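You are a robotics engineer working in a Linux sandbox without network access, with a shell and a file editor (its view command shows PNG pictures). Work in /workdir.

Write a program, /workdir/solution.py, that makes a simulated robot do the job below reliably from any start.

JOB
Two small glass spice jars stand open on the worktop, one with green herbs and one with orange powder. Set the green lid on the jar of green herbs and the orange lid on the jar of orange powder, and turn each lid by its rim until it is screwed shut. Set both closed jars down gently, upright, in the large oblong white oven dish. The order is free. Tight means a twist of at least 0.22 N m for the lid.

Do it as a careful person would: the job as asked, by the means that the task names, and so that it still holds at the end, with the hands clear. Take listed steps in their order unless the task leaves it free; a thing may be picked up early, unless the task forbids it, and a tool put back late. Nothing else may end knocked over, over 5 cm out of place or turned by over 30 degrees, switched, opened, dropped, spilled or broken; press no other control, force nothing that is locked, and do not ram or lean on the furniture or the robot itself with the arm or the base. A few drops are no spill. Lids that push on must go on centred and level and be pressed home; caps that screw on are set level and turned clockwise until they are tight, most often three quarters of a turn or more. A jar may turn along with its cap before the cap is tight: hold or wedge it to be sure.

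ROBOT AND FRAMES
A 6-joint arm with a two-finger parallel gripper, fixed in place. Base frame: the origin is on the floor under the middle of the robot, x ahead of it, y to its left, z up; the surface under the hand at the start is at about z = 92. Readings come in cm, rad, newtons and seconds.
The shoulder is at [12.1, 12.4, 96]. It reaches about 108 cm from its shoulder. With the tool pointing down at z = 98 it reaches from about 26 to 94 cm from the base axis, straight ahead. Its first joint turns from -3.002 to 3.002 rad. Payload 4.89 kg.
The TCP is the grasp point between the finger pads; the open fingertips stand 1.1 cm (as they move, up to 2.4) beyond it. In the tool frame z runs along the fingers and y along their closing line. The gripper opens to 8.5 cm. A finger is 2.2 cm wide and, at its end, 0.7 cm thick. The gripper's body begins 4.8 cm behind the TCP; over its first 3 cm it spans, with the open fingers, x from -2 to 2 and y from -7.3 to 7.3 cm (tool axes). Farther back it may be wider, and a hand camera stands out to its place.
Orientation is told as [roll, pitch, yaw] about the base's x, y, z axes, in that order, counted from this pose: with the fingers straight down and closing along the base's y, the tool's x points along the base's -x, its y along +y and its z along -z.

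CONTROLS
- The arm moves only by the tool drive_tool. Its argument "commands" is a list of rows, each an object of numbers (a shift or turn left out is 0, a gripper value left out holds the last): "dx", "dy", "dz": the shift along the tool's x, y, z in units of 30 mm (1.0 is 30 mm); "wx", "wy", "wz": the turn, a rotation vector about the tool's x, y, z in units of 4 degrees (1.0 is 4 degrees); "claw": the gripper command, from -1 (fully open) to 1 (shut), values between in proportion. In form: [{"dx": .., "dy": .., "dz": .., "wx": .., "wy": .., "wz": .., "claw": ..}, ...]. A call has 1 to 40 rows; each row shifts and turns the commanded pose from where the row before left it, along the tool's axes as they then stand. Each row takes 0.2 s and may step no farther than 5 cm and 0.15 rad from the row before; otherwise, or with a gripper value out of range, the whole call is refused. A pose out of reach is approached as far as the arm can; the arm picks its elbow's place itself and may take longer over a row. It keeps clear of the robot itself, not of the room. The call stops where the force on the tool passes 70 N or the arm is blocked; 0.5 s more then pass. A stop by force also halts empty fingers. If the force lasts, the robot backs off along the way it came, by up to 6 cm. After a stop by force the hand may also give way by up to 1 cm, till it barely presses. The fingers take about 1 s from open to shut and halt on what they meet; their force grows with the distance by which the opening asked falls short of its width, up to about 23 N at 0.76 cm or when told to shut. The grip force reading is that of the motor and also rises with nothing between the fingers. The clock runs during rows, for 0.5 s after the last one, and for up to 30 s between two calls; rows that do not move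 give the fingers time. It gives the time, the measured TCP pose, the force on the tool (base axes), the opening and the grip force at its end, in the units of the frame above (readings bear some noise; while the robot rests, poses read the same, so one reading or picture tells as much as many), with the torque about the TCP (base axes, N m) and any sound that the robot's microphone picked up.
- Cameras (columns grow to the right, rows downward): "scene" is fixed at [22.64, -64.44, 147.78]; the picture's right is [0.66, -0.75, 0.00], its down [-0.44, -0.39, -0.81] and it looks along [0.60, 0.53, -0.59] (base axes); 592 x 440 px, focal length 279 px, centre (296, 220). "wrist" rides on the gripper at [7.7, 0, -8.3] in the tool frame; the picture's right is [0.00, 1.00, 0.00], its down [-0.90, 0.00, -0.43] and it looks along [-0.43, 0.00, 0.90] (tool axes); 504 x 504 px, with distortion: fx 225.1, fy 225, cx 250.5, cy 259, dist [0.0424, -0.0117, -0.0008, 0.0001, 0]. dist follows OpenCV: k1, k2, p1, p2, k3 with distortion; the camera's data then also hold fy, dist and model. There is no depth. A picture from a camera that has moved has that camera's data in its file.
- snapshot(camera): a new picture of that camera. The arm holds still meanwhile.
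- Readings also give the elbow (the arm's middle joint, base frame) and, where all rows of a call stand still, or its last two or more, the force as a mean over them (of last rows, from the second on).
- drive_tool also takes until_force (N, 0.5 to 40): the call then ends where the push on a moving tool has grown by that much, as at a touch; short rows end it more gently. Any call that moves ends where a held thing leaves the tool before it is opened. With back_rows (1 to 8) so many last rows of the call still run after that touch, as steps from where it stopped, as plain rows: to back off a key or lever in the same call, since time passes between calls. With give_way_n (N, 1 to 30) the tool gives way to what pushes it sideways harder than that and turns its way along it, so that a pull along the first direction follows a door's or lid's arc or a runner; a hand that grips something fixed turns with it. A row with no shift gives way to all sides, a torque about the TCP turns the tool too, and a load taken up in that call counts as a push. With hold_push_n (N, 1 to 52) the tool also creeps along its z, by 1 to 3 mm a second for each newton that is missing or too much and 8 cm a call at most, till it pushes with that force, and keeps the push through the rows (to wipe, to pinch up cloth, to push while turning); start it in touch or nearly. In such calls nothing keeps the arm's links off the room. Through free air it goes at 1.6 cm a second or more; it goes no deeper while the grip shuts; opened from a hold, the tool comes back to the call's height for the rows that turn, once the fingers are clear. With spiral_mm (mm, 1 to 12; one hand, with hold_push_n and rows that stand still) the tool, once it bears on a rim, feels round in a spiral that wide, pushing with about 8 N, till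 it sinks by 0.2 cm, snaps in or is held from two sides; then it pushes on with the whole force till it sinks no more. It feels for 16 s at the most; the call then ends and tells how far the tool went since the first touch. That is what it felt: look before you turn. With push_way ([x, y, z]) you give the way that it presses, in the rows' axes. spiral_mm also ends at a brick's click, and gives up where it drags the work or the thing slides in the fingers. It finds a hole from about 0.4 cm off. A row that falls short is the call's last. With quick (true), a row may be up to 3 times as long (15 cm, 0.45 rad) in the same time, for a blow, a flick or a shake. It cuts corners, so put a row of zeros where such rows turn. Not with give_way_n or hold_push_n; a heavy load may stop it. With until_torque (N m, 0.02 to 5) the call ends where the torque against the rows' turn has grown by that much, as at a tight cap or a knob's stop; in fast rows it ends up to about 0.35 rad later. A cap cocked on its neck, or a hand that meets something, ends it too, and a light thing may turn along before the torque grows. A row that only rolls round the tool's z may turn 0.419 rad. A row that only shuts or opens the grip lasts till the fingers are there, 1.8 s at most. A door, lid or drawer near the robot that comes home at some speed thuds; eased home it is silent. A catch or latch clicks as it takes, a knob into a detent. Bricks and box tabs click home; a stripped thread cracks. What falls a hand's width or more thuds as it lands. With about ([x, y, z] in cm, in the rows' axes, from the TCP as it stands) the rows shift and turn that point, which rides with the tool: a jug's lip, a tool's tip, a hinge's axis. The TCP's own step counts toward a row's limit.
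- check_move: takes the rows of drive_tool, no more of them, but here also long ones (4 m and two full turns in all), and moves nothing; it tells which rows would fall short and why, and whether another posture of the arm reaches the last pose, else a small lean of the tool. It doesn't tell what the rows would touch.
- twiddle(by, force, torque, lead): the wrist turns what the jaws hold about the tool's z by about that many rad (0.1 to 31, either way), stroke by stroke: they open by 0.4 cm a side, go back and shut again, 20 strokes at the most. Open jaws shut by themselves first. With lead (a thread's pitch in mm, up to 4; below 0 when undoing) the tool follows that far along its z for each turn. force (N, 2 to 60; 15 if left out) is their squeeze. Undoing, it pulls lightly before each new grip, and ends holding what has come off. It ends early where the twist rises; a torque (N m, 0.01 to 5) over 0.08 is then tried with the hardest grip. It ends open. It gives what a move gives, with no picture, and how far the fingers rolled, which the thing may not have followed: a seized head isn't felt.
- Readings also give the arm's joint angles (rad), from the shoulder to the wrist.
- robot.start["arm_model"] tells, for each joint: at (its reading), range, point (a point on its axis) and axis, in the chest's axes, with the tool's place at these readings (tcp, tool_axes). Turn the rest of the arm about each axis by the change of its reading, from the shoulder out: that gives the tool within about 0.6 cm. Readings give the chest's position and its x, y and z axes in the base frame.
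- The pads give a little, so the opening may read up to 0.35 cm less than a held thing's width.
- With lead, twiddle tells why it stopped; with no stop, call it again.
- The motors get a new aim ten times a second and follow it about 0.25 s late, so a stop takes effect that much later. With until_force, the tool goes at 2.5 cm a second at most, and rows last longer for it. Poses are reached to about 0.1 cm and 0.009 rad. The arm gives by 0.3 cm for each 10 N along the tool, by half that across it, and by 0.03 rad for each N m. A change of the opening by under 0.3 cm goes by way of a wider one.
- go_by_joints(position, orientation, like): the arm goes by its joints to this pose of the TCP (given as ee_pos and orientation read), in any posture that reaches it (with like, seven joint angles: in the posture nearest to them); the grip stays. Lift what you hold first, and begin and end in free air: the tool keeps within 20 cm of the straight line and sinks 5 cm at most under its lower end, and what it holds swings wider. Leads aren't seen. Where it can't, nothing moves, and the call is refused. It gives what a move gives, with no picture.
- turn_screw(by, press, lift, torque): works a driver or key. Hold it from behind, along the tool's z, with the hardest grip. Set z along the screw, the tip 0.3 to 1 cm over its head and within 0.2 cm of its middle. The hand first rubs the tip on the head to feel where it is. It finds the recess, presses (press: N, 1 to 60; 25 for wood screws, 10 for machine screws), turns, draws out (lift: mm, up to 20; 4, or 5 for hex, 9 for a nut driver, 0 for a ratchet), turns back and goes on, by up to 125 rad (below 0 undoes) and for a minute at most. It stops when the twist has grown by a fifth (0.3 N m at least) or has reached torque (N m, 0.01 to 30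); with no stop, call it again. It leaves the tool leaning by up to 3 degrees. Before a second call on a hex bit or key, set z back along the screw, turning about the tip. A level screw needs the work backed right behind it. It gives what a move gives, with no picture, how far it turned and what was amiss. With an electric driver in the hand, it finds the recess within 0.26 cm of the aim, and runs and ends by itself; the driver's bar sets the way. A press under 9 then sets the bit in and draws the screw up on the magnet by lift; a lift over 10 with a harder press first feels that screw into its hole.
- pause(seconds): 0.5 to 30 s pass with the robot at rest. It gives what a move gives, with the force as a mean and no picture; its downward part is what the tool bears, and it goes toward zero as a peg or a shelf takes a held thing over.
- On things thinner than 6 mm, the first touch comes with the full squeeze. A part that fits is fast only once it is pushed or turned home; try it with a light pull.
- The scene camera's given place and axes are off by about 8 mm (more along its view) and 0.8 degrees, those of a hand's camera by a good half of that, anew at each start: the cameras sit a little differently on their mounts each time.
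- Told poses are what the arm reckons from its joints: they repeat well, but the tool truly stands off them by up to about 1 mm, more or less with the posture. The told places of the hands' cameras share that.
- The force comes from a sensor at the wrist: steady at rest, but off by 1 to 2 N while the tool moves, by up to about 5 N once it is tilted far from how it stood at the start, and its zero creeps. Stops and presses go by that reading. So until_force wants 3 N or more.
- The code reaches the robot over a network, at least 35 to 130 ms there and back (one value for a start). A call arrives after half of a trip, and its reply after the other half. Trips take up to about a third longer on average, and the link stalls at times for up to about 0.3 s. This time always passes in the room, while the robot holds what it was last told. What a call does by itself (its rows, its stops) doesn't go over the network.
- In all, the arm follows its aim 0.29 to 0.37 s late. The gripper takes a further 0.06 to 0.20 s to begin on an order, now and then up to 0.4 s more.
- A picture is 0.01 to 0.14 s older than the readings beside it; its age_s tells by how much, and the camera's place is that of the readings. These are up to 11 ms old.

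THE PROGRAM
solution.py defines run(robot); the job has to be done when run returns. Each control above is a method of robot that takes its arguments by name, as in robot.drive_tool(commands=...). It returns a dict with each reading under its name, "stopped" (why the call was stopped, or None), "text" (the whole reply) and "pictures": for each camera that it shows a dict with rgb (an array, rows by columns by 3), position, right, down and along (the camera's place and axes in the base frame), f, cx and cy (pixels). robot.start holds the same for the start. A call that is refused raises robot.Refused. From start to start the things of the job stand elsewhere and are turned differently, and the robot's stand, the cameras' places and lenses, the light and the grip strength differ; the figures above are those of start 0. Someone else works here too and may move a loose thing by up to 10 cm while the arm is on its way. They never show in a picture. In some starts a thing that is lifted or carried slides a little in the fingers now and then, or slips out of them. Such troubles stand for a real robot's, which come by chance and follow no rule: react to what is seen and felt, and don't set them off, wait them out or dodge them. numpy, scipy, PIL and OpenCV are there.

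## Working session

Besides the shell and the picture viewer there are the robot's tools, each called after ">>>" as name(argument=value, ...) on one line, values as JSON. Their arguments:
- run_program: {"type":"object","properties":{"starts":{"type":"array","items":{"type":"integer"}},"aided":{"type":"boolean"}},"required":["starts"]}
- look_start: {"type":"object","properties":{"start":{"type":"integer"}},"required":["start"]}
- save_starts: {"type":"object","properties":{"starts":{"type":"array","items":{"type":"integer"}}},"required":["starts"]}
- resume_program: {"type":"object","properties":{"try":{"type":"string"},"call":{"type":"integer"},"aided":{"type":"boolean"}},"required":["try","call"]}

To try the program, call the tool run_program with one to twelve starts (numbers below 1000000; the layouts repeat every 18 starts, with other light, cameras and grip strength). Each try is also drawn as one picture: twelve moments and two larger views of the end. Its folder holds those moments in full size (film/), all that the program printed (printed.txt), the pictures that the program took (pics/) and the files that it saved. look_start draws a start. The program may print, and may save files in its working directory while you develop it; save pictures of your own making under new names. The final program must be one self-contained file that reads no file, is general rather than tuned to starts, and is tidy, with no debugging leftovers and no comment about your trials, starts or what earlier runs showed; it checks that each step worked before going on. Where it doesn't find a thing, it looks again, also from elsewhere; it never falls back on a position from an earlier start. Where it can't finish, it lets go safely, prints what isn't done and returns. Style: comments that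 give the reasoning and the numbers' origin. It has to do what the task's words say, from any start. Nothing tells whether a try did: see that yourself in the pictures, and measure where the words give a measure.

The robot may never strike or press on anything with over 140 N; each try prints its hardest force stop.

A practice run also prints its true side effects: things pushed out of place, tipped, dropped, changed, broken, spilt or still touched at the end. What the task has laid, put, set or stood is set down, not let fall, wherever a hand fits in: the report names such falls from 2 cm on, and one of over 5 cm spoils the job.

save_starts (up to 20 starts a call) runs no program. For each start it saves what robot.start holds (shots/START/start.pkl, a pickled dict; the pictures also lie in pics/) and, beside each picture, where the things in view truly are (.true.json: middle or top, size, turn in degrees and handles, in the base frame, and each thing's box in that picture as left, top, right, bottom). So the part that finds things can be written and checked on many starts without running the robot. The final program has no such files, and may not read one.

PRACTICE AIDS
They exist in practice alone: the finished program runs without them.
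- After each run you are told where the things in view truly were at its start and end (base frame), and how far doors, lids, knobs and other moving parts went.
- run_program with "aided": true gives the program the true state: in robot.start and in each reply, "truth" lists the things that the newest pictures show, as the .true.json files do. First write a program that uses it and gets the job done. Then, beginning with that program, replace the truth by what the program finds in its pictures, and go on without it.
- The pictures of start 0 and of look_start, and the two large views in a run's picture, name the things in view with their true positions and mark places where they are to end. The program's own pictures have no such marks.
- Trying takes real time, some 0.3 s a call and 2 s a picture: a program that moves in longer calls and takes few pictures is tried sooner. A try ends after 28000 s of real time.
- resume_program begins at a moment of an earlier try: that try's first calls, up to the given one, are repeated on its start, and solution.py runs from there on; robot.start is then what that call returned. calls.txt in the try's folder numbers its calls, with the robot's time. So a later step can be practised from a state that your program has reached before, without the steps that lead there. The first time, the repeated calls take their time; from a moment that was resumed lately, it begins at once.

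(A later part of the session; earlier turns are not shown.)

```bash
cd /workdir && wc -l src.py && sed -n 1,520p src.py
```

```text
1500 src.py
"""Screw the lids on two spice jars and stand both jars in the oven dish.

The hand camera surveys the worktop, and the wood grain in its pictures corrects its mount.
Each thing is looked at again from close by before it is touched. A lid is seated by touch, run
down and tightened while the hand presses the jar on the worktop; where that holds too little,
the jar is braced on the dish as well. What slips from the fingers is found and set upright.

Units are cm, rad, N and N m, in the base frame unless a comment says otherwise.
"""
import itertools
from dataclasses import dataclass, field, replace

import cv2
import numpy as np
from scipy import ndimage
from scipy.optimize import least_squares, minimize
from scipy.spatial import cKDTree
from scipy.spatial.transform import Rotation

UP = np.array([0.0, 0.0, 1.0])
ANY_WAY, LEVEL_WAYS = np.eye(3), np.eye(3)[:2]

# ---- The things, as measured ---------------------------------------------------------------
TABLE = 92.0
LID_RADIUS, LID_HEIGHT = 1.95, 1.8
JAR_RADIUS, JAR_HEIGHT = 2.15, 10.0
FILL_LEVEL = 6.5        # above the foot: here the contents show all round, over the label
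BORE_RADIUS = 1.4       # the disc of contents that is seen through the neck
SEATED = 9.8            # above the foot: the middle of a lid that rests on the thread's start
CLOSED = 9.5            # the same after three quarters of a turn
RIM_STEP = 1.1          # a lid that stands on the glass rim is this much higher than a seated one
PITCH = 0.4
JAR_WEIGHT = 1.3
DISH_HALF = np.array([15.25, 11.0])     # outside of the rim, without the handles
DISH_HANDLE = 17.5
DISH_RIM, DISH_FLOOR = TABLE + 6.0, TABLE + 0.6
CLUTTER_TOP = TABLE + 13.0              # what isn't recognised is taken to be as tall as a jug
CLUTTER_OVERHANG = 5.0                  # and to have a handle that stands out over its foot

# Colours as directions in the plane of log(R/G) and log(G/B), counted from the worktop's own
# colour so that the light's cast drops out: from and to in degrees, and the least strength.
TINTS = {'orange lid': (25, 60, 0.33), 'orange powder': (60, 92, 0.35),
         'green herbs': (95, 132, 0.2), 'green lid': (132, 185, 0.26)}

# ---- The robot, from its description and arm_model -----------------------------------------
SHOULDER = np.array([6.0, 0.0, 96.0])   # on the first joint's axis
SIDE_OFFSET, WRIST_LINK, TOOL_LENGTH = 13.3, 10.0, 24.2
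SPAN = 81.0             # upper arm and forearm make 81.7; the elbow is to stay a little bent
WORK_SPAN = 79.5        # more bend where the hand has to press and turn
ROLL_LIMIT = 2.95       # the last joint ends at 3.05
WOUND_BACK = -2.6       # from here one clockwise stroke gives over three quarters of a turn
CAMERA_ARM = 7.7        # the hand camera stands this far out along the tool's x
FULL_OPENING = 8.5
TIP, PAD_HALF = 2.26, 1.1   # fingertips beyond the TCP at a jar's width; half a pad's width
PINCH = 1.3             # things are held this far beyond the TCP, near the pads' ends
PAD_GIVE = 0.35         # the opening reads up to this much less than what is held
DEEP_SLIDE = 4.0        # from a jar's middle to its lid
TOUCH = 4.0             # twice what the force reading is off by while the tool moves

TIGHT = 0.22
PROOF = TIGHT + 0.035   # a stop by torque goes by the reading's peaks, which stand out this far
MAX_PUSH = 42.0         # holds a jar against 0.29 N m; more would only strain the thread
STRONG_GRIP = 31.0      # from this grip force on, the pads pass on that much of a push


class Setback(Exception):
    """A step didn't work; the scene is looked at anew and the step is tried again."""


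class Stuck(Exception):
    """There is no point in trying this jar again."""


# ============================================================================================
# Geometry
# ============================================================================================

def unit(vector):
    return vector / np.linalg.norm(vector)


def heading(angle):
    """Level unit vectors at these angles about the vertical."""
    return np.stack([np.cos(angle), np.sin(angle), np.zeros_like(angle)], -1)


def at_height(point, z):
    return np.array([point[0], point[1], z])


def level_distance(a, b):
    return np.linalg.norm((a - b)[..., :2], axis=-1)


def bearing(point):
    return np.arctan2(point[1] - SHOULDER[1], point[0] - SHOULDER[0])


def wrap(angle):
    return (angle + np.pi) % (2 * np.pi) - np.pi


def grid(middle, reach, cell):
    """A level square of points round middle, indexed by x and y."""
    steps = np.arange(-reach, reach + cell / 2, cell)
    x, y = np.meshgrid(steps, steps, indexing='ij')
    return middle + np.stack([x, y, np.zeros_like(x)], -1)


def cylinder(centre, axis, radius, height, rings=2, count=48):
    """Points on rings of a cylinder, from end to end."""
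    across = unit(np.cross(axis, np.eye(3)[np.argmin(np.abs(axis))]))
    turn = np.linspace(0, 2 * np.pi, count, endpoint=False)[:, None]
    ring = radius * (np.cos(turn) * across + np.sin(turn) * np.cross(axis, across))
    return np.concatenate([centre + ring + s * axis
                           for s in np.linspace(-height / 2, height / 2, rings)])


@dataclass(frozen=True, eq=False)
class Pose:
    """A pose of the TCP with a level closing line. The yaw isn't wrapped, so that it also tells
    how far the wrist is wound. A lean below 0 points the fingers along the yaw's heading."""
    position: np.ndarray
    yaw: float
    lean: float = 0.0

    @property
    def axes(self):
        return tool_axes([0.0, self.lean, self.yaw])

    def at(self, z):
        return replace(self, position=at_height(self.position, z))

    def shifted(self, shift):
        return replace(self, position=self.position + shift)

    def line_to(self, goal, step, turn):
        """Poses up to goal, at most step and turn apart."""
        shift, spin, tip = goal.position - self.position, goal.yaw - self.yaw, goal.lean - self.lean
        count = int(np.ceil(max(np.linalg.norm(shift) / step, np.hypot(spin, tip) / turn, 1)))
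        return [Pose(self.position + s * shift, self.yaw + s * spin, self.lean + s * tip)
                for s in np.arange(1, count + 1) / count]

    def posture(self):
        """The span from shoulder to wrist, the last joint's angle and the two wrist housings."""
        axes = self.axes
        wrist = self.position - TOOL_LENGTH * axes[:, 2]
        radius = max(level_distance(wrist, SHOULDER), SIDE_OFFSET)
        swing = bearing(wrist) - np.arcsin(SIDE_OFFSET / radius)
        side = heading(swing + np.pi / 2)
        link = unit(np.cross(axes[:, 2], side))
        knuckle = wrist - WRIST_LINK * link
        forearm_end = knuckle - SIDE_OFFSET * side
        roll = np.arctan2(link @ axes[:, 1], -link @ axes[:, 0])
        roll += 2 * np.pi * round((swing - self.yaw - roll) / (2 * np.pi))
        return np.linalg.norm(forearm_end - SHOULDER), roll, [knuckle, forearm_end]

    def reachable(self, span=SPAN):
        needed, roll, _ = self.posture()
        return needed <= span and abs(roll) <= ROLL_LIMIT

    def pulled_in(self):
        """This pose, drawn toward the robot as far as the arm's length asks."""
        pose = self
        while pose.posture()[0] > SPAN and level_distance(pose.position, SHOULDER) > 30:
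            pose = pose.shifted(-0.25 * heading(bearing(pose.position)))
        return pose


def tool_axes(orientation):
    return Rotation.from_euler('xyz', orientation).as_matrix() * [-1, 1, -1]


def yaw_for_roll(point, roll):
    """The yaw at which an upright tool over point has its last joint at roll."""
    return bearing(point) - np.arcsin(SIDE_OFFSET / level_distance(point, SHOULDER)) - roll


def all_yaws(point):
    return yaw_for_roll(point, np.linspace(-2.8, 2.8, 29))


@dataclass(eq=False)
class Thing:
    """A lid or a jar. Its axis points to its top; its tint shows best at mark along that axis."""
    name: str
    tint: str
    radius: float
    height: float
    mark: float
    centre: np.ndarray = None
    axis: np.ndarray = field(default_factory=UP.copy)
    fallen: bool = False    # it has slipped, and where and how it lies is still to be seen

    @property
    def spot(self):
        return self.centre + self.mark * self.axis

    @property
    def tilt(self):
        return np.arccos(np.clip(self.axis[2], -1, 1))

    @property
    def half_extent(self):
        """How far it reaches above and below its centre."""
        return self.height / 2 * abs(self.axis[2]) + self.radius * np.sin(self.tilt)

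    def settle(self):
        """At rest on a level surface its axis is either upright or level."""
        self.axis = unit(self.axis * (UP if abs(self.axis[2]) > 0.7 else 1 - UP))

    def points(self):
        return cylinder(self.centre, self.axis, self.radius, self.height,
                        int(self.height) + 2, 16)


class Lid(Thing):
    def __init__(self, colour):
        super().__init__(f'{colour} lid', f'{colour} lid', LID_RADIUS, LID_HEIGHT, 0.0)
        self.top_known = True   # after a fall it isn't known which side is up


class Jar(Thing):
    def __init__(self, contents, lid):
        super().__init__(f'jar of {contents}', contents, JAR_RADIUS, JAR_HEIGHT,
                         FILL_LEVEL - JAR_HEIGHT / 2)
        self.contents, self.lid = contents, lid
        self.lidded = False     # its lid rests on it
        self.turned = 0.0       # how far the lid has been turned since it was seated
        self.closed = False     # the thread has bitten
        self.tightened = False  # all that can be done to tighten it has been done
        self.tight = False      # and the lid was felt to take the torque
        self.shoved = 0.0       # how far the dish has given way to it
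        self.placed = False     # it was set down in the dish, and didn't fall into it

    @property
    def lid_level(self):
        return CLOSED if self.closed else max(SEATED - PITCH * self.turned / (2 * np.pi), CLOSED)

    def count_lid(self, lidded):
        """Count the lid on top as part of the jar, which is then known by its colour, or not."""
        foot = self.centre - self.height / 2 * UP
        self.lidded = lidded
        self.tint, self.height, level = ((self.lid.tint, CLOSED + LID_HEIGHT / 2, CLOSED) if lidded
                                         else (self.contents, JAR_HEIGHT, FILL_LEVEL))
        self.centre, self.mark = foot + self.height / 2 * UP, level - self.height / 2
        self.lid.centre, self.lid.axis = foot + SEATED * UP, UP


@dataclass(eq=False)
class Dish:
    """The oven dish; u runs along it and v across it."""
    centre: np.ndarray
    angle: float

    def world(self, uv, z):
        uv = np.asarray(uv, float)
        return (at_height(self.centre, z) + uv[..., :1] * heading(self.angle)
                + uv[..., 1:] * heading(self.angle + np.pi / 2))

    def local(self, points):
        return (points - self.centre) @ heading(self.angle + np.array([0, np.pi / 2])).T

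    def covers(self, points, margin=0.0):
        return np.all(np.abs(self.local(points)) < DISH_HALF + margin, -1)

    def points(self):
        """Its walls, which flare by 1.5 cm from the floor to the rim, and its handles."""
        uv = grid(np.zeros(3), DISH_HANDLE, 0.5)[..., :2].reshape(-1, 2)
        inside = np.min(DISH_HALF - np.abs(uv), 1)
        wall = uv[(inside >= -0.25) & (inside < 1.1)]
        handles = uv[(np.abs(uv[:, 0]) > DISH_HALF[0]) & (np.abs(uv[:, 1]) < 7)]
        return np.concatenate([self.world(wall, z) for z in np.arange(DISH_RIM, TABLE, -1.5)]
                              + [self.world(handles, DISH_RIM)])


# ============================================================================================
# Seeing
# ============================================================================================

class View:
    """A picture of the hand camera. mount is shared by all views: the shift and the rotation
    vector, in the camera's axes, by which the camera truly stands off its told place."""

    def __init__(self, picture, mount):
        self.mount = mount
        self.told_place = np.array(picture['position'], float)
        self.told_axes = np.array([picture[key] for key in ('right', 'down', 'along')], float).T
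        self.focal = np.array([picture['f'], picture['fy']])
        self.middle = np.array([picture['cx'], picture['cy']]) - 0.5    # to pixel centres
        self.distortion = picture['dist']
        # Logarithms make shade and exposure an offset; the 10 tames the grain of dark pixels.
        rgb = cv2.GaussianBlur(np.asarray(picture['rgb'], np.float32), (0, 0), 0.7)
        self.log = np.log(rgb + 10)
        self.bright = self.log.mean(2)
        self.chroma = -np.diff(self.log, axis=2)
        self.clear = np.ones_like(self.bright)
        self.balance(grid(at_height(self.told_place, TABLE), 20, 1))

    def balance(self, table_points):
        """Count brightness and colour from the worktop's, and mask the hand, which is black."""
        seen = table_points[self.sample(self.clear, table_points) > 0.99]
        if len(seen) > 50:
            self.bright -= np.median(self.sample(self.bright, seen))
            self.chroma -= np.median(self.sample(self.chroma, seen), 0)
        black = (self.bright < -0.75) & (np.linalg.norm(self.chroma, axis=2) < 0.33)
        labels, _ = ndimage.label(ndimage.binary_opening(black, np.ones((3, 3))))
        hand = black & np.isin(labels, labels[-2][labels[-2] > 0])     # it enters from below
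        self.clear = 1 - cv2.dilate(np.float32(hand), np.ones((7, 7)))

    def hide(self, points):
        cv2.fillConvexPoly(self.clear, cv2.convexHull(np.int32(self.project(points))), 0)

    def camera(self, mount=None):
        mount = self.mount if mount is None else mount
        return (self.told_place + self.told_axes @ mount[:3],
                self.told_axes @ Rotation.from_rotvec(mount[3:]).as_matrix())

    def project(self, points):
        place, axes = self.camera()
        local = (points - place) @ axes
        x, y = (local[..., i] / np.maximum(local[..., 2], 0.01) for i in (0, 1))
        k1, k2, p1, p2, _ = self.distortion
        r2 = np.minimum(x * x + y * y, 3.0)     # the polynomial holds within the picture only
        scale = 1 + k1 * r2 + k2 * r2 * r2
        bent = np.stack([x * scale + 2 * p1 * x * y + p2 * (r2 + 2 * x * x),
                         y * scale + 2 * p2 * x * y + p1 * (r2 + 2 * y * y)], -1)
        return np.clip(bent * self.focal + self.middle, -2000, 2000)

    def sample(self, image, points):
        """The image's values where these points appear, 0 outside of it."""
        pixels = np.float32(self.project(points))
        if pixels.ndim == 2:
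            return self.sample(image, points[None])[0]
        return cv2.remap(image, pixels, None, cv2.INTER_LINEAR)

    def mask(self, tint):
        low, high, strength = TINTS[tint]
        angle = np.degrees(np.arctan2(self.chroma[..., 1], self.chroma[..., 0])) % 360
        mask = ((angle >= low) & (angle < high) & (self.bright > -1.3)
                & (np.linalg.norm(self.chroma, axis=2) > strength))
        return np.float32(ndimage.binary_fill_holes(mask))     # glare may bleach a lid's top

    def grain(self, plane):
        """The fine texture on a grid of the worktop, 0 where the hand is in the way."""
        flat = self.sample(self.bright, plane)
        seen = cv2.erode(self.sample(self.clear, plane), np.ones((11, 11))) > 0.99
        return seen * (cv2.GaussianBlur(flat, (0, 0), 0.7) - cv2.GaussianBlur(flat, (0, 0), 3))


# All that the hand can look at, in cells of about one pixel's size from survey height.
MAP_MIDDLE, MAP_REACH, MAP_CELL = np.array([50.0, -15.0, TABLE]), 75, 0.25
MAP = grid(MAP_MIDDLE, MAP_REACH, MAP_CELL)
CELLS = MAP[::4, ::4]


def calibrate(views, mount):
    """Correct mount in place, till the worktop's grain falls on the same spots in all views."""
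    probes = np.float32(np.mgrid[10:len(MAP) - 10:10, 10:len(MAP) - 10:10].reshape(2, -1).T)

    def rays(view, cells):
        place, axes = view.camera()
        return view, (MAP[0, 0] + MAP_CELL * np.c_[cells[:, ::-1], np.zeros(len(cells))]
                      - place) @ axes

    def landing(view, directions, guess):
        place, axes = view.camera(guess)
        directions = directions @ axes.T
        return place[:2] + directions[:, :2] * (TABLE - place[2]) / directions[:, 2:]

    # The told mount may be off by 2 cm between two views; a second round works within 0.5 cm.
    for levels, slack in ((1, 8), (0, 2)):
        grains = [np.uint8(np.clip(128 + 800 * view.grain(MAP), 0, 255)) for view in views]
        matches = []
        for i, j in itertools.combinations(range(len(views)), 2):
            flow = dict(winSize=(19, 19), maxLevel=levels, minEigThreshold=1e-3)
            there, found, _ = cv2.calcOpticalFlowPyrLK(grains[i], grains[j], probes, None, **flow)
            back, returned, _ = cv2.calcOpticalFlowPyrLK(grains[j], grains[i], there, None, **flow)
            good = ((found & returned)[:, 0] > 0) & (np.linalg.norm(back - probes, axis=1) < 0.3)
            good &= np.linalg.norm(there - probes, axis=1) < slack
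            matches.append((rays(views[i], probes[good]), rays(views[j], there[good])))
        mount[:] = least_squares(
            lambda guess: np.concatenate([(landing(*a, guess) - landing(*b, guess)).ravel()
                                          for a, b in matches] + [0.1 * guess]),
            mount, loss='cauchy', f_scale=0.06, x_scale=[1, 1, 1, 0.02, 0.02, 0.02]).x


def bare_worktop(views):
    """Two masks on MAP, in 1 cm cells: where the views agree on a grain of the colour of wood,
    and where at least two of them have a free sight."""
    grains = [np.clip(view.grain(MAP), -0.04, 0.04) for view in views]
    power = [cv2.blur(grain * grain, (11, 11)) for grain in grains]
    agreement, pairs = np.zeros((2, *MAP.shape[:2]))
    for i, j in itertools.combinations(range(len(views)), 2):
        both = (grains[i] != 0) & (grains[j] != 0)
        agreement += both * (cv2.blur(grains[i] * grains[j], (11, 11))
                             / np.sqrt(np.abs(power[i] * power[j]) + 1e-12))
        pairs += both
    matched = cv2.blur(agreement, (7, 7)) > 0.3 * cv2.blur(pairs, (7, 7)) + 1e-6
    # White and grey things have a fifth less red to their blue than the wood has.
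    warmth = sum(view.sample(view.chroma.sum(2) * view.clear, MAP) for view in views)
    seen = sum(view.sample(view.clear, MAP) for view in views)
    wooden = cv2.blur(warmth / np.maximum(seen, 1), (9, 9)) > -0.14
    bare = ndimage.binary_opening(matched & wooden, np.ones((7, 7)))
    return bare[::4, ::4], pairs[::4, ::4] > 0


def vote(views, tint, around, reach, levels):
    """Where a patch of this tint and of a lid's size lies within reach of around, at one of the
    levels, by the agreement of the views; None if there is none."""
    masks = [view.mask(tint) * view.clear for view in views]
    planes = np.array([grid(at_height(around, z), reach, 0.4) for z in levels])
    scores = []
    for plane in planes:
        hits = sum(view.sample(mask, plane) for view, mask in zip(views, masks))
        seen = sum(view.sample(view.clear, plane) for view in views)
        share = hits / np.maximum(seen, (len(views) + 1) // 2)
        # A 2.8 cm square less a 9 cm one: a bowl of the same colour scores nothing.
        scores.append(cv2.blur(share, (7, 7)) - cv2.blur(share, (23, 23)))
    scores = np.array(scores) * (level_distance(planes, SHOULDER) < 102)    # the arm's reach
    if scores.max() < 0.25:
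        return None
    labels, _ = ndimage.label(scores > 0.8 * scores.max())
    return planes[labels == labels.flat[scores.argmax()]].mean(0)


def fit_lid(views, tint, centre, axis, leeway, tilt_leeway=0.0):
    """Fit a lid's outline to the patch of its tint in each view. The rows of leeway are the shifts
    by which the centre may stray. Gives the centre, the axis and the misfit in pixels."""
    directions = heading(np.linspace(0, 2 * np.pi, 24, endpoint=False))[:, :2].T

    def rims(middle, top):      # it is a little tapered, and its top edge is rounded
        return np.concatenate([cylinder(middle + level * top, top, radius, 0, 1)
                               for level, radius in ((-0.9, 1.92), (0.7, 1.88), (0.9, 1.7))])

    outlines = []
    for view in views:
        labels, _ = ndimage.label(ndimage.binary_opening(view.mask(tint), np.ones((2, 2))))
        expected = np.zeros(labels.shape, np.uint8)
        cv2.fillConvexPoly(expected, cv2.convexHull(np.int32(view.project(rims(centre, axis)))), 1)
        overlap = np.bincount(labels[expected > 0], minlength=2)[1:]
        if overlap.max() > 0.1 * expected.sum():
            pixels = np.argwhere(labels == overlap.argmax() + 1)[:, ::-1]
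            outlines.append((view, (pixels @ directions).max(0) + 0.3))
    if not outlines:
        return centre, axis, np.inf

    def placed(change):
        return centre + change[3:] @ leeway, unit(axis + change[:3] * tilt_leeway)

    def misses(change):
        points = rims(*placed(change))
        return np.concatenate([(view.project(points) @ directions).max(0) - extent
                               for view, extent in outlines])

    change = np.zeros(3 + len(leeway))
    for tolerance in (4.0, 1.0):    # the second round disregards what is hidden or merged
        change = least_squares(lambda c: np.r_[tolerance * np.arctan(misses(c) / tolerance), c],
                               change).x
    return *placed(change), np.median(np.abs(misses(change)))


def fit_bore(view, tint, spot):
    """The middle of the contents' disc, seen from above through the neck; None if not round."""
    low, high, _ = TINTS[tint]
    strength = view.chroma @ np.float32(heading(np.radians(low + high) / 2)[:2])
    spokes = heading(np.linspace(0, 2 * np.pi, 48, endpoint=False))
    radii = np.arange(0.4, 2.2, 0.02)
    for _ in range(4):
        profiles = view.sample(strength, spot + spokes[:, None] * radii[:, None])
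        halfway = (np.median(profiles[:, :10]) + np.median(profiles.min(1))) / 2
        edges = radii[np.argmax(profiles < halfway, 1)]
        fit = least_squares(lambda c: spokes[:, :2] @ c[:2] + c[2] - edges, [0, 0, BORE_RADIUS],
                            loss='cauchy', f_scale=0.05)
        spot = spot + at_height(fit.x, 0)
    return spot if abs(fit.x[2] - BORE_RADIUS) < 0.2 and np.median(np.abs(fit.fun)) < 0.06 else None


def rim_contrast(views, dish):
    """How much brighter the views are just inside the dish's outline than just outside it, from
    -1 to 1, and how many points of the outline they show."""
    sides = ([((u, s * DISH_HALF[1]), (0, s)) for u in np.arange(-12, 13) for s in (-1, 1)]
             + [((s * DISH_HANDLE, v), (s, 0)) for v in np.arange(-4, 4.1, 0.5) for s in (-1, 1)])
    edge, outward = np.array(sides, float).transpose(1, 0, 2)
    pairs = dish.world([edge - 0.3 * outward, edge + 0.3 * outward], DISH_RIM - 0.1)
    total = count = 0.0
    for view in views:
        inner, outer = view.sample(view.bright, pairs)
        seen = view.sample(view.clear, pairs).min(0)
        total += seen @ np.tanh((inner - outer) / 0.25)
        count += seen.sum()
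    return total / max(count, 1), count


def find_dish(views):
    """The dish, by a white oblong of its size with a sharp rim; None if there is none."""
    plane = CELLS + (DISH_RIM - 1 - TABLE) * UP
    white = seen = 0
    for view in views:
        # Porcelain is brighter than wood and, even in the shade, less red.
        whiteness = np.clip((view.bright - 3 * view.chroma[..., 0] - 0.25) / 0.15, -1, 1)
        white = white + view.sample(whiteness * view.clear, plane)
        seen = seen + view.sample(view.clear, plane)
    white = np.float32(white / np.maximum(seen, 1))
    patch, guesses = grid(np.zeros(3), 22, 1), []
    for angle in np.radians(np.arange(0, 180, 6)):
        shape = Dish(np.zeros(3), angle)
        template = np.float32(2 * shape.covers(patch) - 1) * shape.covers(patch, 5)
        score = cv2.filter2D(white, -1, template, borderType=cv2.BORDER_CONSTANT)
        guesses.append((score.max(), angle, plane.reshape(-1, 3)[score.argmax()]))
    _, angle, centre = max(guesses, key=lambda guess: guess[0])

    def placed(change):     # the turn is counted in cm at the handles
        return Dish(Dish(centre, angle).world(change[:2], 0), angle + change[2] / DISH_HANDLE)

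    def cost(change):
        return -rim_contrast(views, placed(change))[0]

    # The white patch is vaguest along the dish, where the handles blur its ends.
    along, across = np.arange(-4.8, 4.9, 0.6), np.arange(-1.8, 1.9, 0.6)
```

```bash
cd /workdir && sed -n 520,1020p src.py
```

```text
    along, across = np.arange(-4.8, 4.9, 0.6), np.arange(-1.8, 1.9, 0.6)
    start = np.array(min(itertools.product(along, across, across), key=cost))
    simplex = start + np.r_[np.zeros((1, 3)), 0.4 * np.eye(3)]
    best = minimize(cost, start, method='Nelder-Mead',
                    options=dict(initial_simplex=simplex, xatol=0.02))
    return placed(best.x) if -best.fun > 0.55 else None


def clutter_and_room(bare, seen):
    """Points that fill whatever else stands on the worktop, and the points of the worktop that
    lie 6 cm or more within its edges."""
    # A round part of the map is used, lest its border be taken for an edge of the worktop.
    wood = CELLS[bare & (level_distance(CELLS, MAP_MIDDLE) < MAP_REACH)]

    def edge(angle):
        """The straight line across this heading that has most wood before it and least beyond:
        about how long it is, and how far the cells lie within it."""
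        along = (wood - MAP_MIDDLE) @ heading(angle)
        counts, bounds = np.histogram(along, np.arange(-MAP_REACH, MAP_REACH + 7))
        bands = np.convolve(counts, np.ones(3) / 3, 'valid')
        length = bands[:-3] - 2 * bands[3:]
        return length.max(), bounds[length.argmax() + 3] - (CELLS - MAP_MIDDLE) @ heading(angle)

    # The worktop's edges are square to each other, and beyond them is the floor. A side that
    # shows over less than 25 cm is hidden or out of sight.
    sides = max(([edge(angle) for angle in np.radians(np.arange(first, 360, 90))]
                 for first in range(90)), key=lambda edges: sum(e[0] for e in edges))
    inside = np.min([np.where(length > 25, depth, np.inf) for length, depth in sides], 0)
    foreign = ndimage.binary_opening((inside > 1) & seen & ~bare, np.ones((4, 4)))
    foreign = CELLS[ndimage.distance_transform_edt(~foreign) <= CLUTTER_OVERHANG]
    columns = [foreign + (z - TABLE) * UP for z in np.arange(CLUTTER_TOP, TABLE, -2.0)]
    return np.concatenate(columns), CELLS[(inside > 6) & ndimage.binary_dilation(bare, None, 4)]


# ============================================================================================
# Moving
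# ============================================================================================

@dataclass(eq=False)
class Grasp:
    """How a thing sits in the fingers: its centre in the tool's axes, and its pitch about the
    closing line less the tool's lean."""
    thing: Thing
    offset: np.ndarray
    tilt: float
    firm: bool = True       # False once it has slid by more than can be gauged

    def centre(self, pose):
        return pose.position + pose.axes @ self.offset

    def axis(self, pose):
        pitch = pose.lean + self.tilt
        return np.sin(pitch) * heading(pose.yaw) + np.cos(pitch) * UP

    def pose(self, centre, yaw, pitch=0.0):
        """The tool's pose that brings the thing to this centre and pitch."""
        pose = Pose(centre, yaw, wrap(pitch - self.tilt))
        return pose.shifted(-pose.axes @ self.offset)


class Arm:
    def __init__(self, robot):
        self.robot, self.reading, self.grasp = robot, robot.start, None
        self.twist_zero = 0.0

    @property
    def pose(self):
        _, lean, yaw = self.reading['orientation']
        yaw += 2 * np.pi * round((self.reading['joint angles'][0] - self.roll - yaw) / (2 * np.pi))
        return Pose(np.array(self.reading['ee_pos'], float), yaw, lean)

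    @property
    def roll(self):
        return self.reading['joint angles'][-1]

    @property
    def opening(self):
        return self.reading['opening']

    @property
    def squeeze(self):
        return self.reading['finger_force']

    @property
    def twist(self):
        """The torque against a clockwise turn of the upright hand."""
        return self.reading['moment'][2] - self.twist_zero

    def drive(self, rows, **options):
        """Run rows; True if the force or torque that was asked for ended them."""
        try:
            self.reading = self.robot.drive_tool(commands=rows, **options)
        except self.robot.Refused as refusal:
            raise Setback(f'a move was refused: {refusal}') from refusal
        if self.squeeze < 1 and abs(self.pose.lean) < 0.05:     # the sensor's zero creeps
            self.twist_zero += self.twist / 4
        stop = self.reading['stopped'] or ''
        if self.grasp:
            thing = self.grasp.thing
            thing.centre, thing.axis = self.grasp.centre(self.pose), self.grasp.axis(self.pose)
            if self.opening < thing.radius or 'left the tool' in stop:
                self.grasp, thing.fallen = None, True
                raise Setback(f'the {thing.name} slipped out of the fingers')
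            if self.grasp.firm and self.opening < 2 * thing.radius - PAD_GIVE:
                self.mistrust()
        if 'left the tool' in stop and 'hold_push_n' in options:    # the pads slid down a lid
            return False
        if stop and not {'until_force', 'until_torque'} & set(options):
            raise Setback(f'the arm was stopped: {stop}')
        return bool(stop)

    def slid(self, distance):
        """Note that the held thing sits this much lower in the fingers than was thought."""
        self.grasp.offset = self.grasp.offset - self.pose.axes.T @ (distance * UP)

    def mistrust(self):
        """The held thing has slid far down. Till it is set down, it is taken to hang by its top."""
        self.slid(DEEP_SLIDE)
        self.grasp.firm = False
        raise Setback(f'the {self.grasp.thing.name} has slid in the fingers')

    def move(self, goal, step=None, via=(), **options):
        """Go to goal in straight lines, by step a row: 20 cm/s with empty fingers, else 12."""
        path = [self.pose]
        for corner in (*via, goal):
            path += path[-1].line_to(corner, step or (2.5 if self.grasp else 4.0), 0.12)
        for first in range(1, len(path), 40):
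            position, axes = self.pose.position, tool_axes(self.reading['orientation'])
            rows = []
            for pose in path[first:first + 40]:
                shift = axes.T @ (pose.position - position) / 3
                turn = np.degrees(Rotation.from_matrix(axes.T @ pose.axes).as_rotvec()) / 4
                rows.append(dict(zip(('dx', 'dy', 'dz', 'wx', 'wy', 'wz'),
                                     np.r_[shift, turn].tolist())))
                position, axes = pose.position, pose.axes
            if self.drive(rows, **options):
                return True
        return False

    def feel(self, goal):
        """Creep toward goal; True on a touch. At 0.75 cm/s the arm's lag adds some 7 N."""
        return self.move(goal, 0.15, until_force=TOUCH)

    def approach(self, goal):
        """Go to goal through what should be free air, and back off if it isn't."""
        start = self.pose
        if self.move(goal, 0.5, until_force=1.5 * TOUCH):
            self.move(start)
            raise Setback('something was in the way')

    def weigh(self, pose, times=3):
        """The mean load on the hand at pose. The sensor's zero differs by up to 1 N between a rise
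        and a descent, and by 0.3 N from one descent to the next, so the hand comes down anew for
        each reading."""
        loads = []
        for _ in range(times):
            self.move(pose.shifted(0.6 * UP), 1.0)
            self.move(pose, 0.3)
            self.drive([{}] * 4)
            loads.append(-self.reading['mean force'][2])
        return np.mean(loads)

    def bears_jar(self, pose, before, expected):
        """Whether the load at pose is a jar's weight more than before. One reading is enough
        to confirm what is expected; it takes four clear ones to refute it."""
        if (self.weigh(pose, 1) - before > JAR_WEIGHT / 2) == expected:
            return expected
        return self.weigh(pose, 4) - before > JAR_WEIGHT * (1 / 3 if expected else 2 / 3)

    def open(self, width):
        self.grasp = None
        if abs(self.opening - width) > 0.2:
            self.drive([{'claw': 1 - 2 * width / FULL_OPENING}])

    def grip(self, radius):
        """Shut the fingers on something round, which is up to 0.4 cm wider if it leans."""
        self.drive([{'claw': 1.0}])
        if not -PAD_GIVE < self.opening - 2 * radius < 0.45:
            raise Setback(f'the fingers closed to {self.opening:.1f} cm, not {2 * radius:.1f}')

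    def balls(self, pose, opening):
        """Centres and radii of balls round the wrist, the hand, its camera and what it holds.
        The first two are the pads' ends."""
        half = opening / 2
        local = [(0, side * y, z, r) for y, z, r in (
            (half + 0.3, PINCH, 1.1), (half + 0.7, -0.8, 1.4), (half + 1.7, -3.2, 1.7),
            (5.4, -6.3, 2.0)) for side in (-1, 1)]
        local += [(0, 0, -8, 3.8), (0, 0, -13, 4), (0, 0, -19, 4.5), (0, 0, -TOOL_LENGTH, 6),
                  (-4.8, 0, -11, 2.3)] + [(CAMERA_ARM, y, -9, 2) for y in (-2, 2)]
        local = np.array(local)
        centres = [pose.position + local[:, :3] @ pose.axes.T, pose.posture()[2]]
        radii = [local[:, 3], [6.5, 6.5]]
        if self.grasp:
            thing = self.grasp.thing
            centres.append(cylinder(self.grasp.centre(pose), self.grasp.axis(pose),
                                    thing.radius, thing.height, 4, 8))
            radii.append(np.zeros(32))
        return np.concatenate(centres), np.concatenate(radii)


# ============================================================================================
# The job
# ============================================================================================

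# Survey stations as distance and bearing from the shoulder, and yaw less bearing. The camera's
# wide side lies along the arm; looking both ways across it shows the mount's error twice over.
SURVEY = [(64, 0.15, -1.4), (68, -0.2, -1.4), (64, -0.6, -1.4), (66, -0.45, 0.0),
          (64, -0.95, 1.4), (68, -0.6, 1.4), (64, -0.25, 1.4)]
WIDER_SURVEY = [(62, 0.3, 1.4), (55, 0.7, 0.7), (42, 0.0, 0.0), (42, -0.8, 0.0),
                (58, -1.4, -0.7), (62, -1.0, -1.4)]
SURVEY_HEIGHT = TABLE + 32
SEARCH_HEIGHT = TABLE + 26
CLOSE_HEIGHT = TABLE + 15.2     # the fingertips, or a held lid, just clear all that stands about
MARGIN = 2.0                    # round the moving hand; it also covers a slide in the fingers
HOVER = MARGIN + 0.5            # under what is carried: more than a slide that goes unnoticed
SPARE = 2.4                     # the fingers open by this much more than a thing is wide
REGRIP_OPENING = 2 * LID_RADIUS + 1.6
MAX_LEAN = np.radians(50)       # beyond this the hand's camera or its body meets the worktop

# A lid drops over the neck within about 0.1 cm; these shifts cover 0.4 cm round the first try.
HOPS = [np.zeros(3)] + [radius * heading(angle) for radius, count in ((0.15, 6), (0.3, 10))
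                        for angle in np.linspace(0, 2 * np.pi, count, endpoint=False)]

# Strokes as the push, in shares of the grip force, degrees a row, and rows. The worktop holds a
# jar against 0.0068 N m for each N of push, and the pads pass on about 1.4 times the grip force.
# Short brisk strokes take a lid further than a steady turn under the same push.
BRISK_STROKES = [(share, 23, 2) for share in (1.1, 1.25, 1.3, 1.4, 1.45)]
BRACED_STROKES = [(1.3, 23, 2), (1.4, 23, 2), (1.35, 12, 8), (1.45, 23, 2)]
# A slow turn shows the torque truly. A braced jar needs less push, which spares the pads' hold.
PROVING_STROKE, BRACED_PROVING_STROKE = (1.35, 6, 10), (1.15, 6, 10)
CLING = (0.35, 0.85)    # with the pads sunk this far, a lid's top edge is near their middle
SHOVE = 0.15            # the arm gives this much for 10 N across: it keeps the dish at its slide
DISH_SHIFT = 1.4        # for each jar; the dish has to end within 5 cm of its place


class Job:
    def __init__(self, robot):
        self.robot, self.arm = robot, Arm(robot)
        self.mount = np.zeros(6)
        self.camera_offset = np.array([CAMERA_ARM, 0.0, 0.0])
        self.jars = [Jar('orange powder', Lid('orange')), Jar('green herbs', Lid('green'))]
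        self.dish = None
        self.clutter = self.room = np.empty((0, 3))
        self.blocked = []       # places where something unseen was in the way

    @property
    def loose(self):
        """The things that have been found and stand or lie about."""
        things = self.jars + [jar.lid for jar in self.jars if not jar.lidded]
        held = self.arm.grasp and self.arm.grasp.thing
        return [thing for thing in things if thing.centre is not None and thing is not held]

    def ground(self, point):
        return DISH_FLOOR if self.dish and self.dish.covers(point) else TABLE

    # ---- Finding the way -------------------------------------------------------------------

    def obstacles(self, without=()):
        parts = [thing for thing in self.loose + [self.dish] if thing and thing not in without]
        return cKDTree(np.concatenate([self.clutter] + [part.points() for part in parts]))

    def gap(self, pose, obstacles, opening=None):
        """The least distance between the hand at pose and anything else. The pads and what they
        hold are meant to go down to the worktop, so their distance from that doesn't count."""
        centres, radii = self.arm.balls(pose, opening or self.arm.opening)
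        over_table = (centres[:, 2] - radii - TABLE)[2:][radii[2:] > 0]
        return min(np.min(obstacles.query(centres)[0] - radii), over_table.min() + 1)

    def travel(self, goal):
        """Up, across and down to goal, no higher than needed: what slips then falls least."""
        start, obstacles = self.arm.pose, self.obstacles()
        lowest = max(start.position[2], goal.position[2])
        for z in lowest + np.arange(25):
            first, last = start.at(z).pulled_in(), goal.at(z).pulled_in()
            gaps = np.array([self.gap(pose, obstacles)
                             for pose in [first] + first.line_to(last, 1.0, 0.15)])
            # Out of a tight place, and into one, it is enough that the gap widens steadily.
            ramp = 0.1 * np.arange(len(gaps))
            if np.all(gaps >= np.minimum(gaps[0] + ramp, gaps[-1] + ramp[::-1]).clip(max=MARGIN)):
                break
        if z > start.position[2] + 0.3:
            self.arm.move(first)
        if self.arm.grasp and self.dish.covers(goal.position) and z > goal.position[2] + 0.3:
            # A fall into the dish from the height of its rim is deep, so the hand sinks as soon
            # as there is room and goes the rest of the way low.
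            way_back = goal.line_to(first.at(goal.position[2]), 0.5, 0.1)
            roomy = list(itertools.takewhile(lambda p: self.gap(p, obstacles) >= MARGIN, way_back))
            if roomy:
                self.arm.move(goal, via=[roomy[-1].at(z).pulled_in(), roomy[-1]])
                return
        self.arm.move(last)
        if goal.position[2] >= CLOSE_HEIGHT - 0.1 and z > goal.position[2] + 0.3:
            self.arm.move(goal)
        elif np.linalg.norm(goal.position - last.position) > 0.3:
            self.arm.approach(goal)

    def rise(self, z):
        pose = self.arm.pose
        if pose.position[2] < z:
            self.arm.move(pose.at(z).pulled_in())

    def free_spots(self, near, farthest=72):
        """Places with room for the open hand all round, the nearest first. They lie where the
        arm reaches with ease and off the line on which the dish would be loaded."""
        spots = self.room[np.all(np.round(self.room[:, :2]) % 3 == 0, 1)]     # one in 3 by 3 cm
        away = level_distance(spots, SHOULDER)
        spots = spots[(away > 45) & (away < farthest) & ~self.dish.covers(spots)]
        room = cKDTree(self.obstacles().data[:, :2]).query(spots[:, :2])[0]
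        # Each cm that is missing from 9 cm of room counts like 10 cm more of the way.
        return spots[np.argsort(level_distance(spots, near) + 10 * np.maximum(9 - room, 0))[:16]]

    # ---- Looking ---------------------------------------------------------------------------

    def snapshot(self):
        view = View(self.robot.snapshot(camera='wrist')['pictures']['wrist'], self.mount)
        if len(self.room):
            view.balance(self.room[~self.dish.covers(self.room, 4)])
        pose = self.arm.pose
        self.camera_offset = pose.axes.T @ (view.camera()[0] - pose.position)
        if self.arm.grasp:
            self.gauge(view)
            view.hide(self.arm.grasp.thing.points())
        return view

    def look(self):
        """A new view, with all that has been moved since the last one put right. The dish is
        searched for only if much of its rim should show, and never with something in hand."""
        view, pose = self.snapshot(), self.arm.pose
        for thing in self.loose:
            patch = grid(thing.spot, 1.0, 0.5)
            if (view.sample(view.clear, grid(thing.spot, 3, 1)).min() > 0.99
                    and view.sample(view.mask(thing.tint), patch).mean() < 0.1):
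                spot = vote([view], thing.tint, thing.spot, 14, [thing.spot[2]])
                if spot is not None:
                    thing.centre = thing.centre + spot - thing.spot
        contrast, count = rim_contrast([view], self.dish)
        if contrast < 0.45 and count > 30 and not self.arm.grasp:
            self.search_dish()
            self.travel(pose)
        return view

    def gauge(self, view):
        """Measure how a held lid, or the lid of a held jar, sits in the fingers."""
        grasp, pose = self.arm.grasp, self.arm.pose
        thing = grasp.thing
        if not grasp.firm or (isinstance(thing, Jar) and not thing.lidded):
            return
        # One view tells depth poorly, so the height is kept unless the outline's size speaks
        # against that, as it does from a slide of 0.3 cm on. A slide is most likely straight down.
        slide = np.array([UP, 0.05 * pose.axes[:, 1]])
        for leeway, tolerance in ((LEVEL_WAYS, 0.9), (slide, 1.2), (ANY_WAY, 1.2)):
            spot, _, misfit = fit_lid([view], thing.tint, thing.spot, thing.axis, leeway)
            if misfit < tolerance:
                grasp.offset = grasp.offset + pose.axes.T @ (spot - thing.spot)
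                thing.centre = grasp.centre(pose)
                return

    def visit(self, stations):
        """Views from these survey stations."""
        views = []
        for distance, angle, twist in stations:
            place = at_height(SHOULDER + distance * heading(angle), SURVEY_HEIGHT)
            self.travel(Pose(place, angle + twist))
            views.append(self.snapshot())
        return views

    def survey(self):
        """Correct the camera's mount, find all the things and map what else stands about."""
        self.arm.open(FULL_OPENING)
        views = self.visit(SURVEY)
        calibrate(views, self.mount)
        things = self.jars + [jar.lid for jar in self.jars]
        for more in ([], WIDER_SURVEY):
            views += self.visit(more)
            bare, _ = bare_worktop(views)
            for view in views:
                view.balance(CELLS[bare])
            self.dish = self.dish or find_dish(views)
            for thing in things:
                level = TABLE + thing.height / 2
                spot = vote(views, thing.tint, MAP_MIDDLE, MAP_REACH, [level + thing.mark])
                if spot is not None:
                    thing.centre = at_height(spot, level)
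            if self.dish and len(self.loose) == len(things):
                break
        if self.dish is None:
            raise Stuck('the oven dish was not found')
        for view, part in itertools.product(views, self.loose + [self.dish]):
            view.hide(part.points())
        self.clutter, self.room = clutter_and_room(*bare_worktop(views))
        # From one height alone a shift of the camera is hard to tell from a tilt.
        close = self.look_round(self.free_spots(self.arm.pose.position)[0], CLOSE_HEIGHT)
        calibrate(views[:len(SURVEY)] + close, self.mount)

    def look_round(self, point, z=SEARCH_HEIGHT):
        """Three views of a place from above. Rolling the wrist alone moves the camera by 13 cm,
        enough to tell heights."""
        views, rolls = [], [-2.1, 0.0, 2.1]
        for roll in rolls if self.arm.roll < 0 else rolls[::-1]:
            self.travel(Pose(at_height(point, z), yaw_for_roll(point, roll)).pulled_in())
            views.append(self.snapshot())
        return views

    def search_dish(self):
        """Find the dish anew, from views that show it whole: a part of its rim fits anywhere
        along that side."""
        dish = (find_dish(self.look_round(self.dish.centre))
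                or find_dish(self.visit(SURVEY + WIDER_SURVEY)))
        if dish is None:
            raise Stuck('the oven dish was not found')
        self.dish = dish

    def search(self, thing):
        """Find a thing that isn't where it was, and how it stands or lies: first near its last
        place, then all over the worktop."""
        if thing.centre is not None and self.locate(self.look_round(thing.centre), thing):
            return
        views = self.visit(SURVEY + WIDER_SURVEY)
        spot = vote(views, thing.tint, MAP_MIDDLE, MAP_REACH, TABLE + np.arange(1, 11, 1.5))
        if spot is not None:
            thing.centre = spot
        if spot is None or not self.locate(self.look_round(spot), thing):
            raise Stuck(f'the {thing.name} was not found')

    def locate(self, views, thing):
        """Take a thing's place, height and axis from several views; False if they don't show it."""
        levels = TABLE + np.arange(0.8, 12, 0.8)
        spot = vote(views, thing.tint, thing.centre, 24, levels)
        if spot is None:
            return False
        axis = UP
        if isinstance(thing, Lid):
            guesses = [UP, *heading(np.radians([0, 45, 90, 135]))]
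            spot, axis, _ = min((fit_lid(views, thing.tint, spot, guess, ANY_WAY, 0.3)
                                 for guess in guesses), key=lambda fit: fit[2])
            axis = UP if abs(axis[2]) > 0.7 else unit(at_height(axis, 0))
            thing.top_known &= not thing.fallen or spot[2] > TABLE + SEATED - 1
        elif thing.lidded:
            spot, _, _ = fit_lid(views, thing.tint, spot, UP, ANY_WAY, 0.5)
            rise = (spot[2] - self.ground(spot) - JAR_RADIUS) / (CLOSED - JAR_RADIUS)
            if rise < 0.85:
                body = vote(views, thing.contents, spot, 9, levels)
                if body is None:
                    return False
                rise = rise if rise > 0.15 else 0.0     # its top may rest on the dish's rim
                axis = unit(at_height(spot - body, 0)) * np.sqrt(1 - rise ** 2) + rise * UP
                spot, _, _ = fit_lid(views, thing.tint, spot, axis, ANY_WAY)
        elif spot[2] - self.ground(spot) < 4:
            if vote(views, thing.lid.tint, spot, 7, levels) is None:
                raise Stuck(f'the open {thing.name} has fallen over')
            thing.count_lid(True)       # a seated lid stays on in a fall
            return self.locate(views, thing)
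        thing.axis, thing.fallen = axis, False
        thing.centre = spot - thing.mark * axis
        resting = self.ground(thing.centre) + thing.half_extent
        if thing.centre[2] < resting + (1.0 if isinstance(thing, Lid) else 3.0):
            thing.centre = at_height(thing.centre, resting)
        return True

    def vantage(self, point, yaw):
        """A pose, with about this yaw, that has the camera straight above point."""
        poses = [Pose(at_height(point, CLOSE_HEIGHT), y) for y in [yaw, *all_yaws(point)]]
        poses = [pose.shifted(-at_height(pose.axes @ self.camera_offset, 0)) for pose in poses]
        return min((pose for pose in poses if pose.reachable(np.inf)), key=lambda pose:
                   abs(pose.yaw - yaw) + 5 * max(pose.posture()[0] - SPAN, 0)).pulled_in()

    def pinpoint(self, view, thing):
        """Where one view shows the thing's spot, and whether its outline could be fitted."""
        spot = vote([view], thing.tint, thing.spot, 13, [thing.spot[2]])
        if spot is None:
            return None, False
        if isinstance(thing, Jar) and not thing.lidded:
            bore = fit_bore(view, thing.tint, spot)
            return (spot, False) if bore is None else (bore, True)
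        fitted, _, misfit = fit_lid([view], thing.tint, spot, thing.axis, LEVEL_WAYS)
        return (fitted, True) if misfit < 1.5 else (spot, False)

    def find(self, thing, yaw):
        """Measure a thing's place from straight above, where its height doesn't matter."""
        for _ in range(5):
            aim = thing.spot
            self.travel(self.vantage(aim, yaw))
            spot, fitted = self.pinpoint(self.look(), thing)
            if spot is None:
                self.search(thing)
                continue
            thing.centre = thing.centre + spot - thing.spot
            if level_distance(spot, aim) < (1.0 if fitted else 0.35):
                return
        raise Setback(f'the {thing.name} could not be made out')

    # ---- Picking and putting ---------------------------------------------------------------

    def grasp_pose(self, thing, yaw, lean):
        """The pads' lowest corner stays 0.2 cm above what the thing rests on. A jar is held over
        its middle, low enough for a slide to be harmless."""
        drop = (TIP - PINCH) * np.cos(lean) + PAD_HALF * abs(np.sin(lean)) + 0.2
        # A lid on its edge is held where the pads will clear the worktop once it lies flat.
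        along = 0.6 if isinstance(thing, Jar) else drop - LID_HEIGHT / 2
        pinch = thing.centre + along * thing.axis
        pinch[2] = max(pinch[2], thing.centre[2] - thing.half_extent + drop)
```

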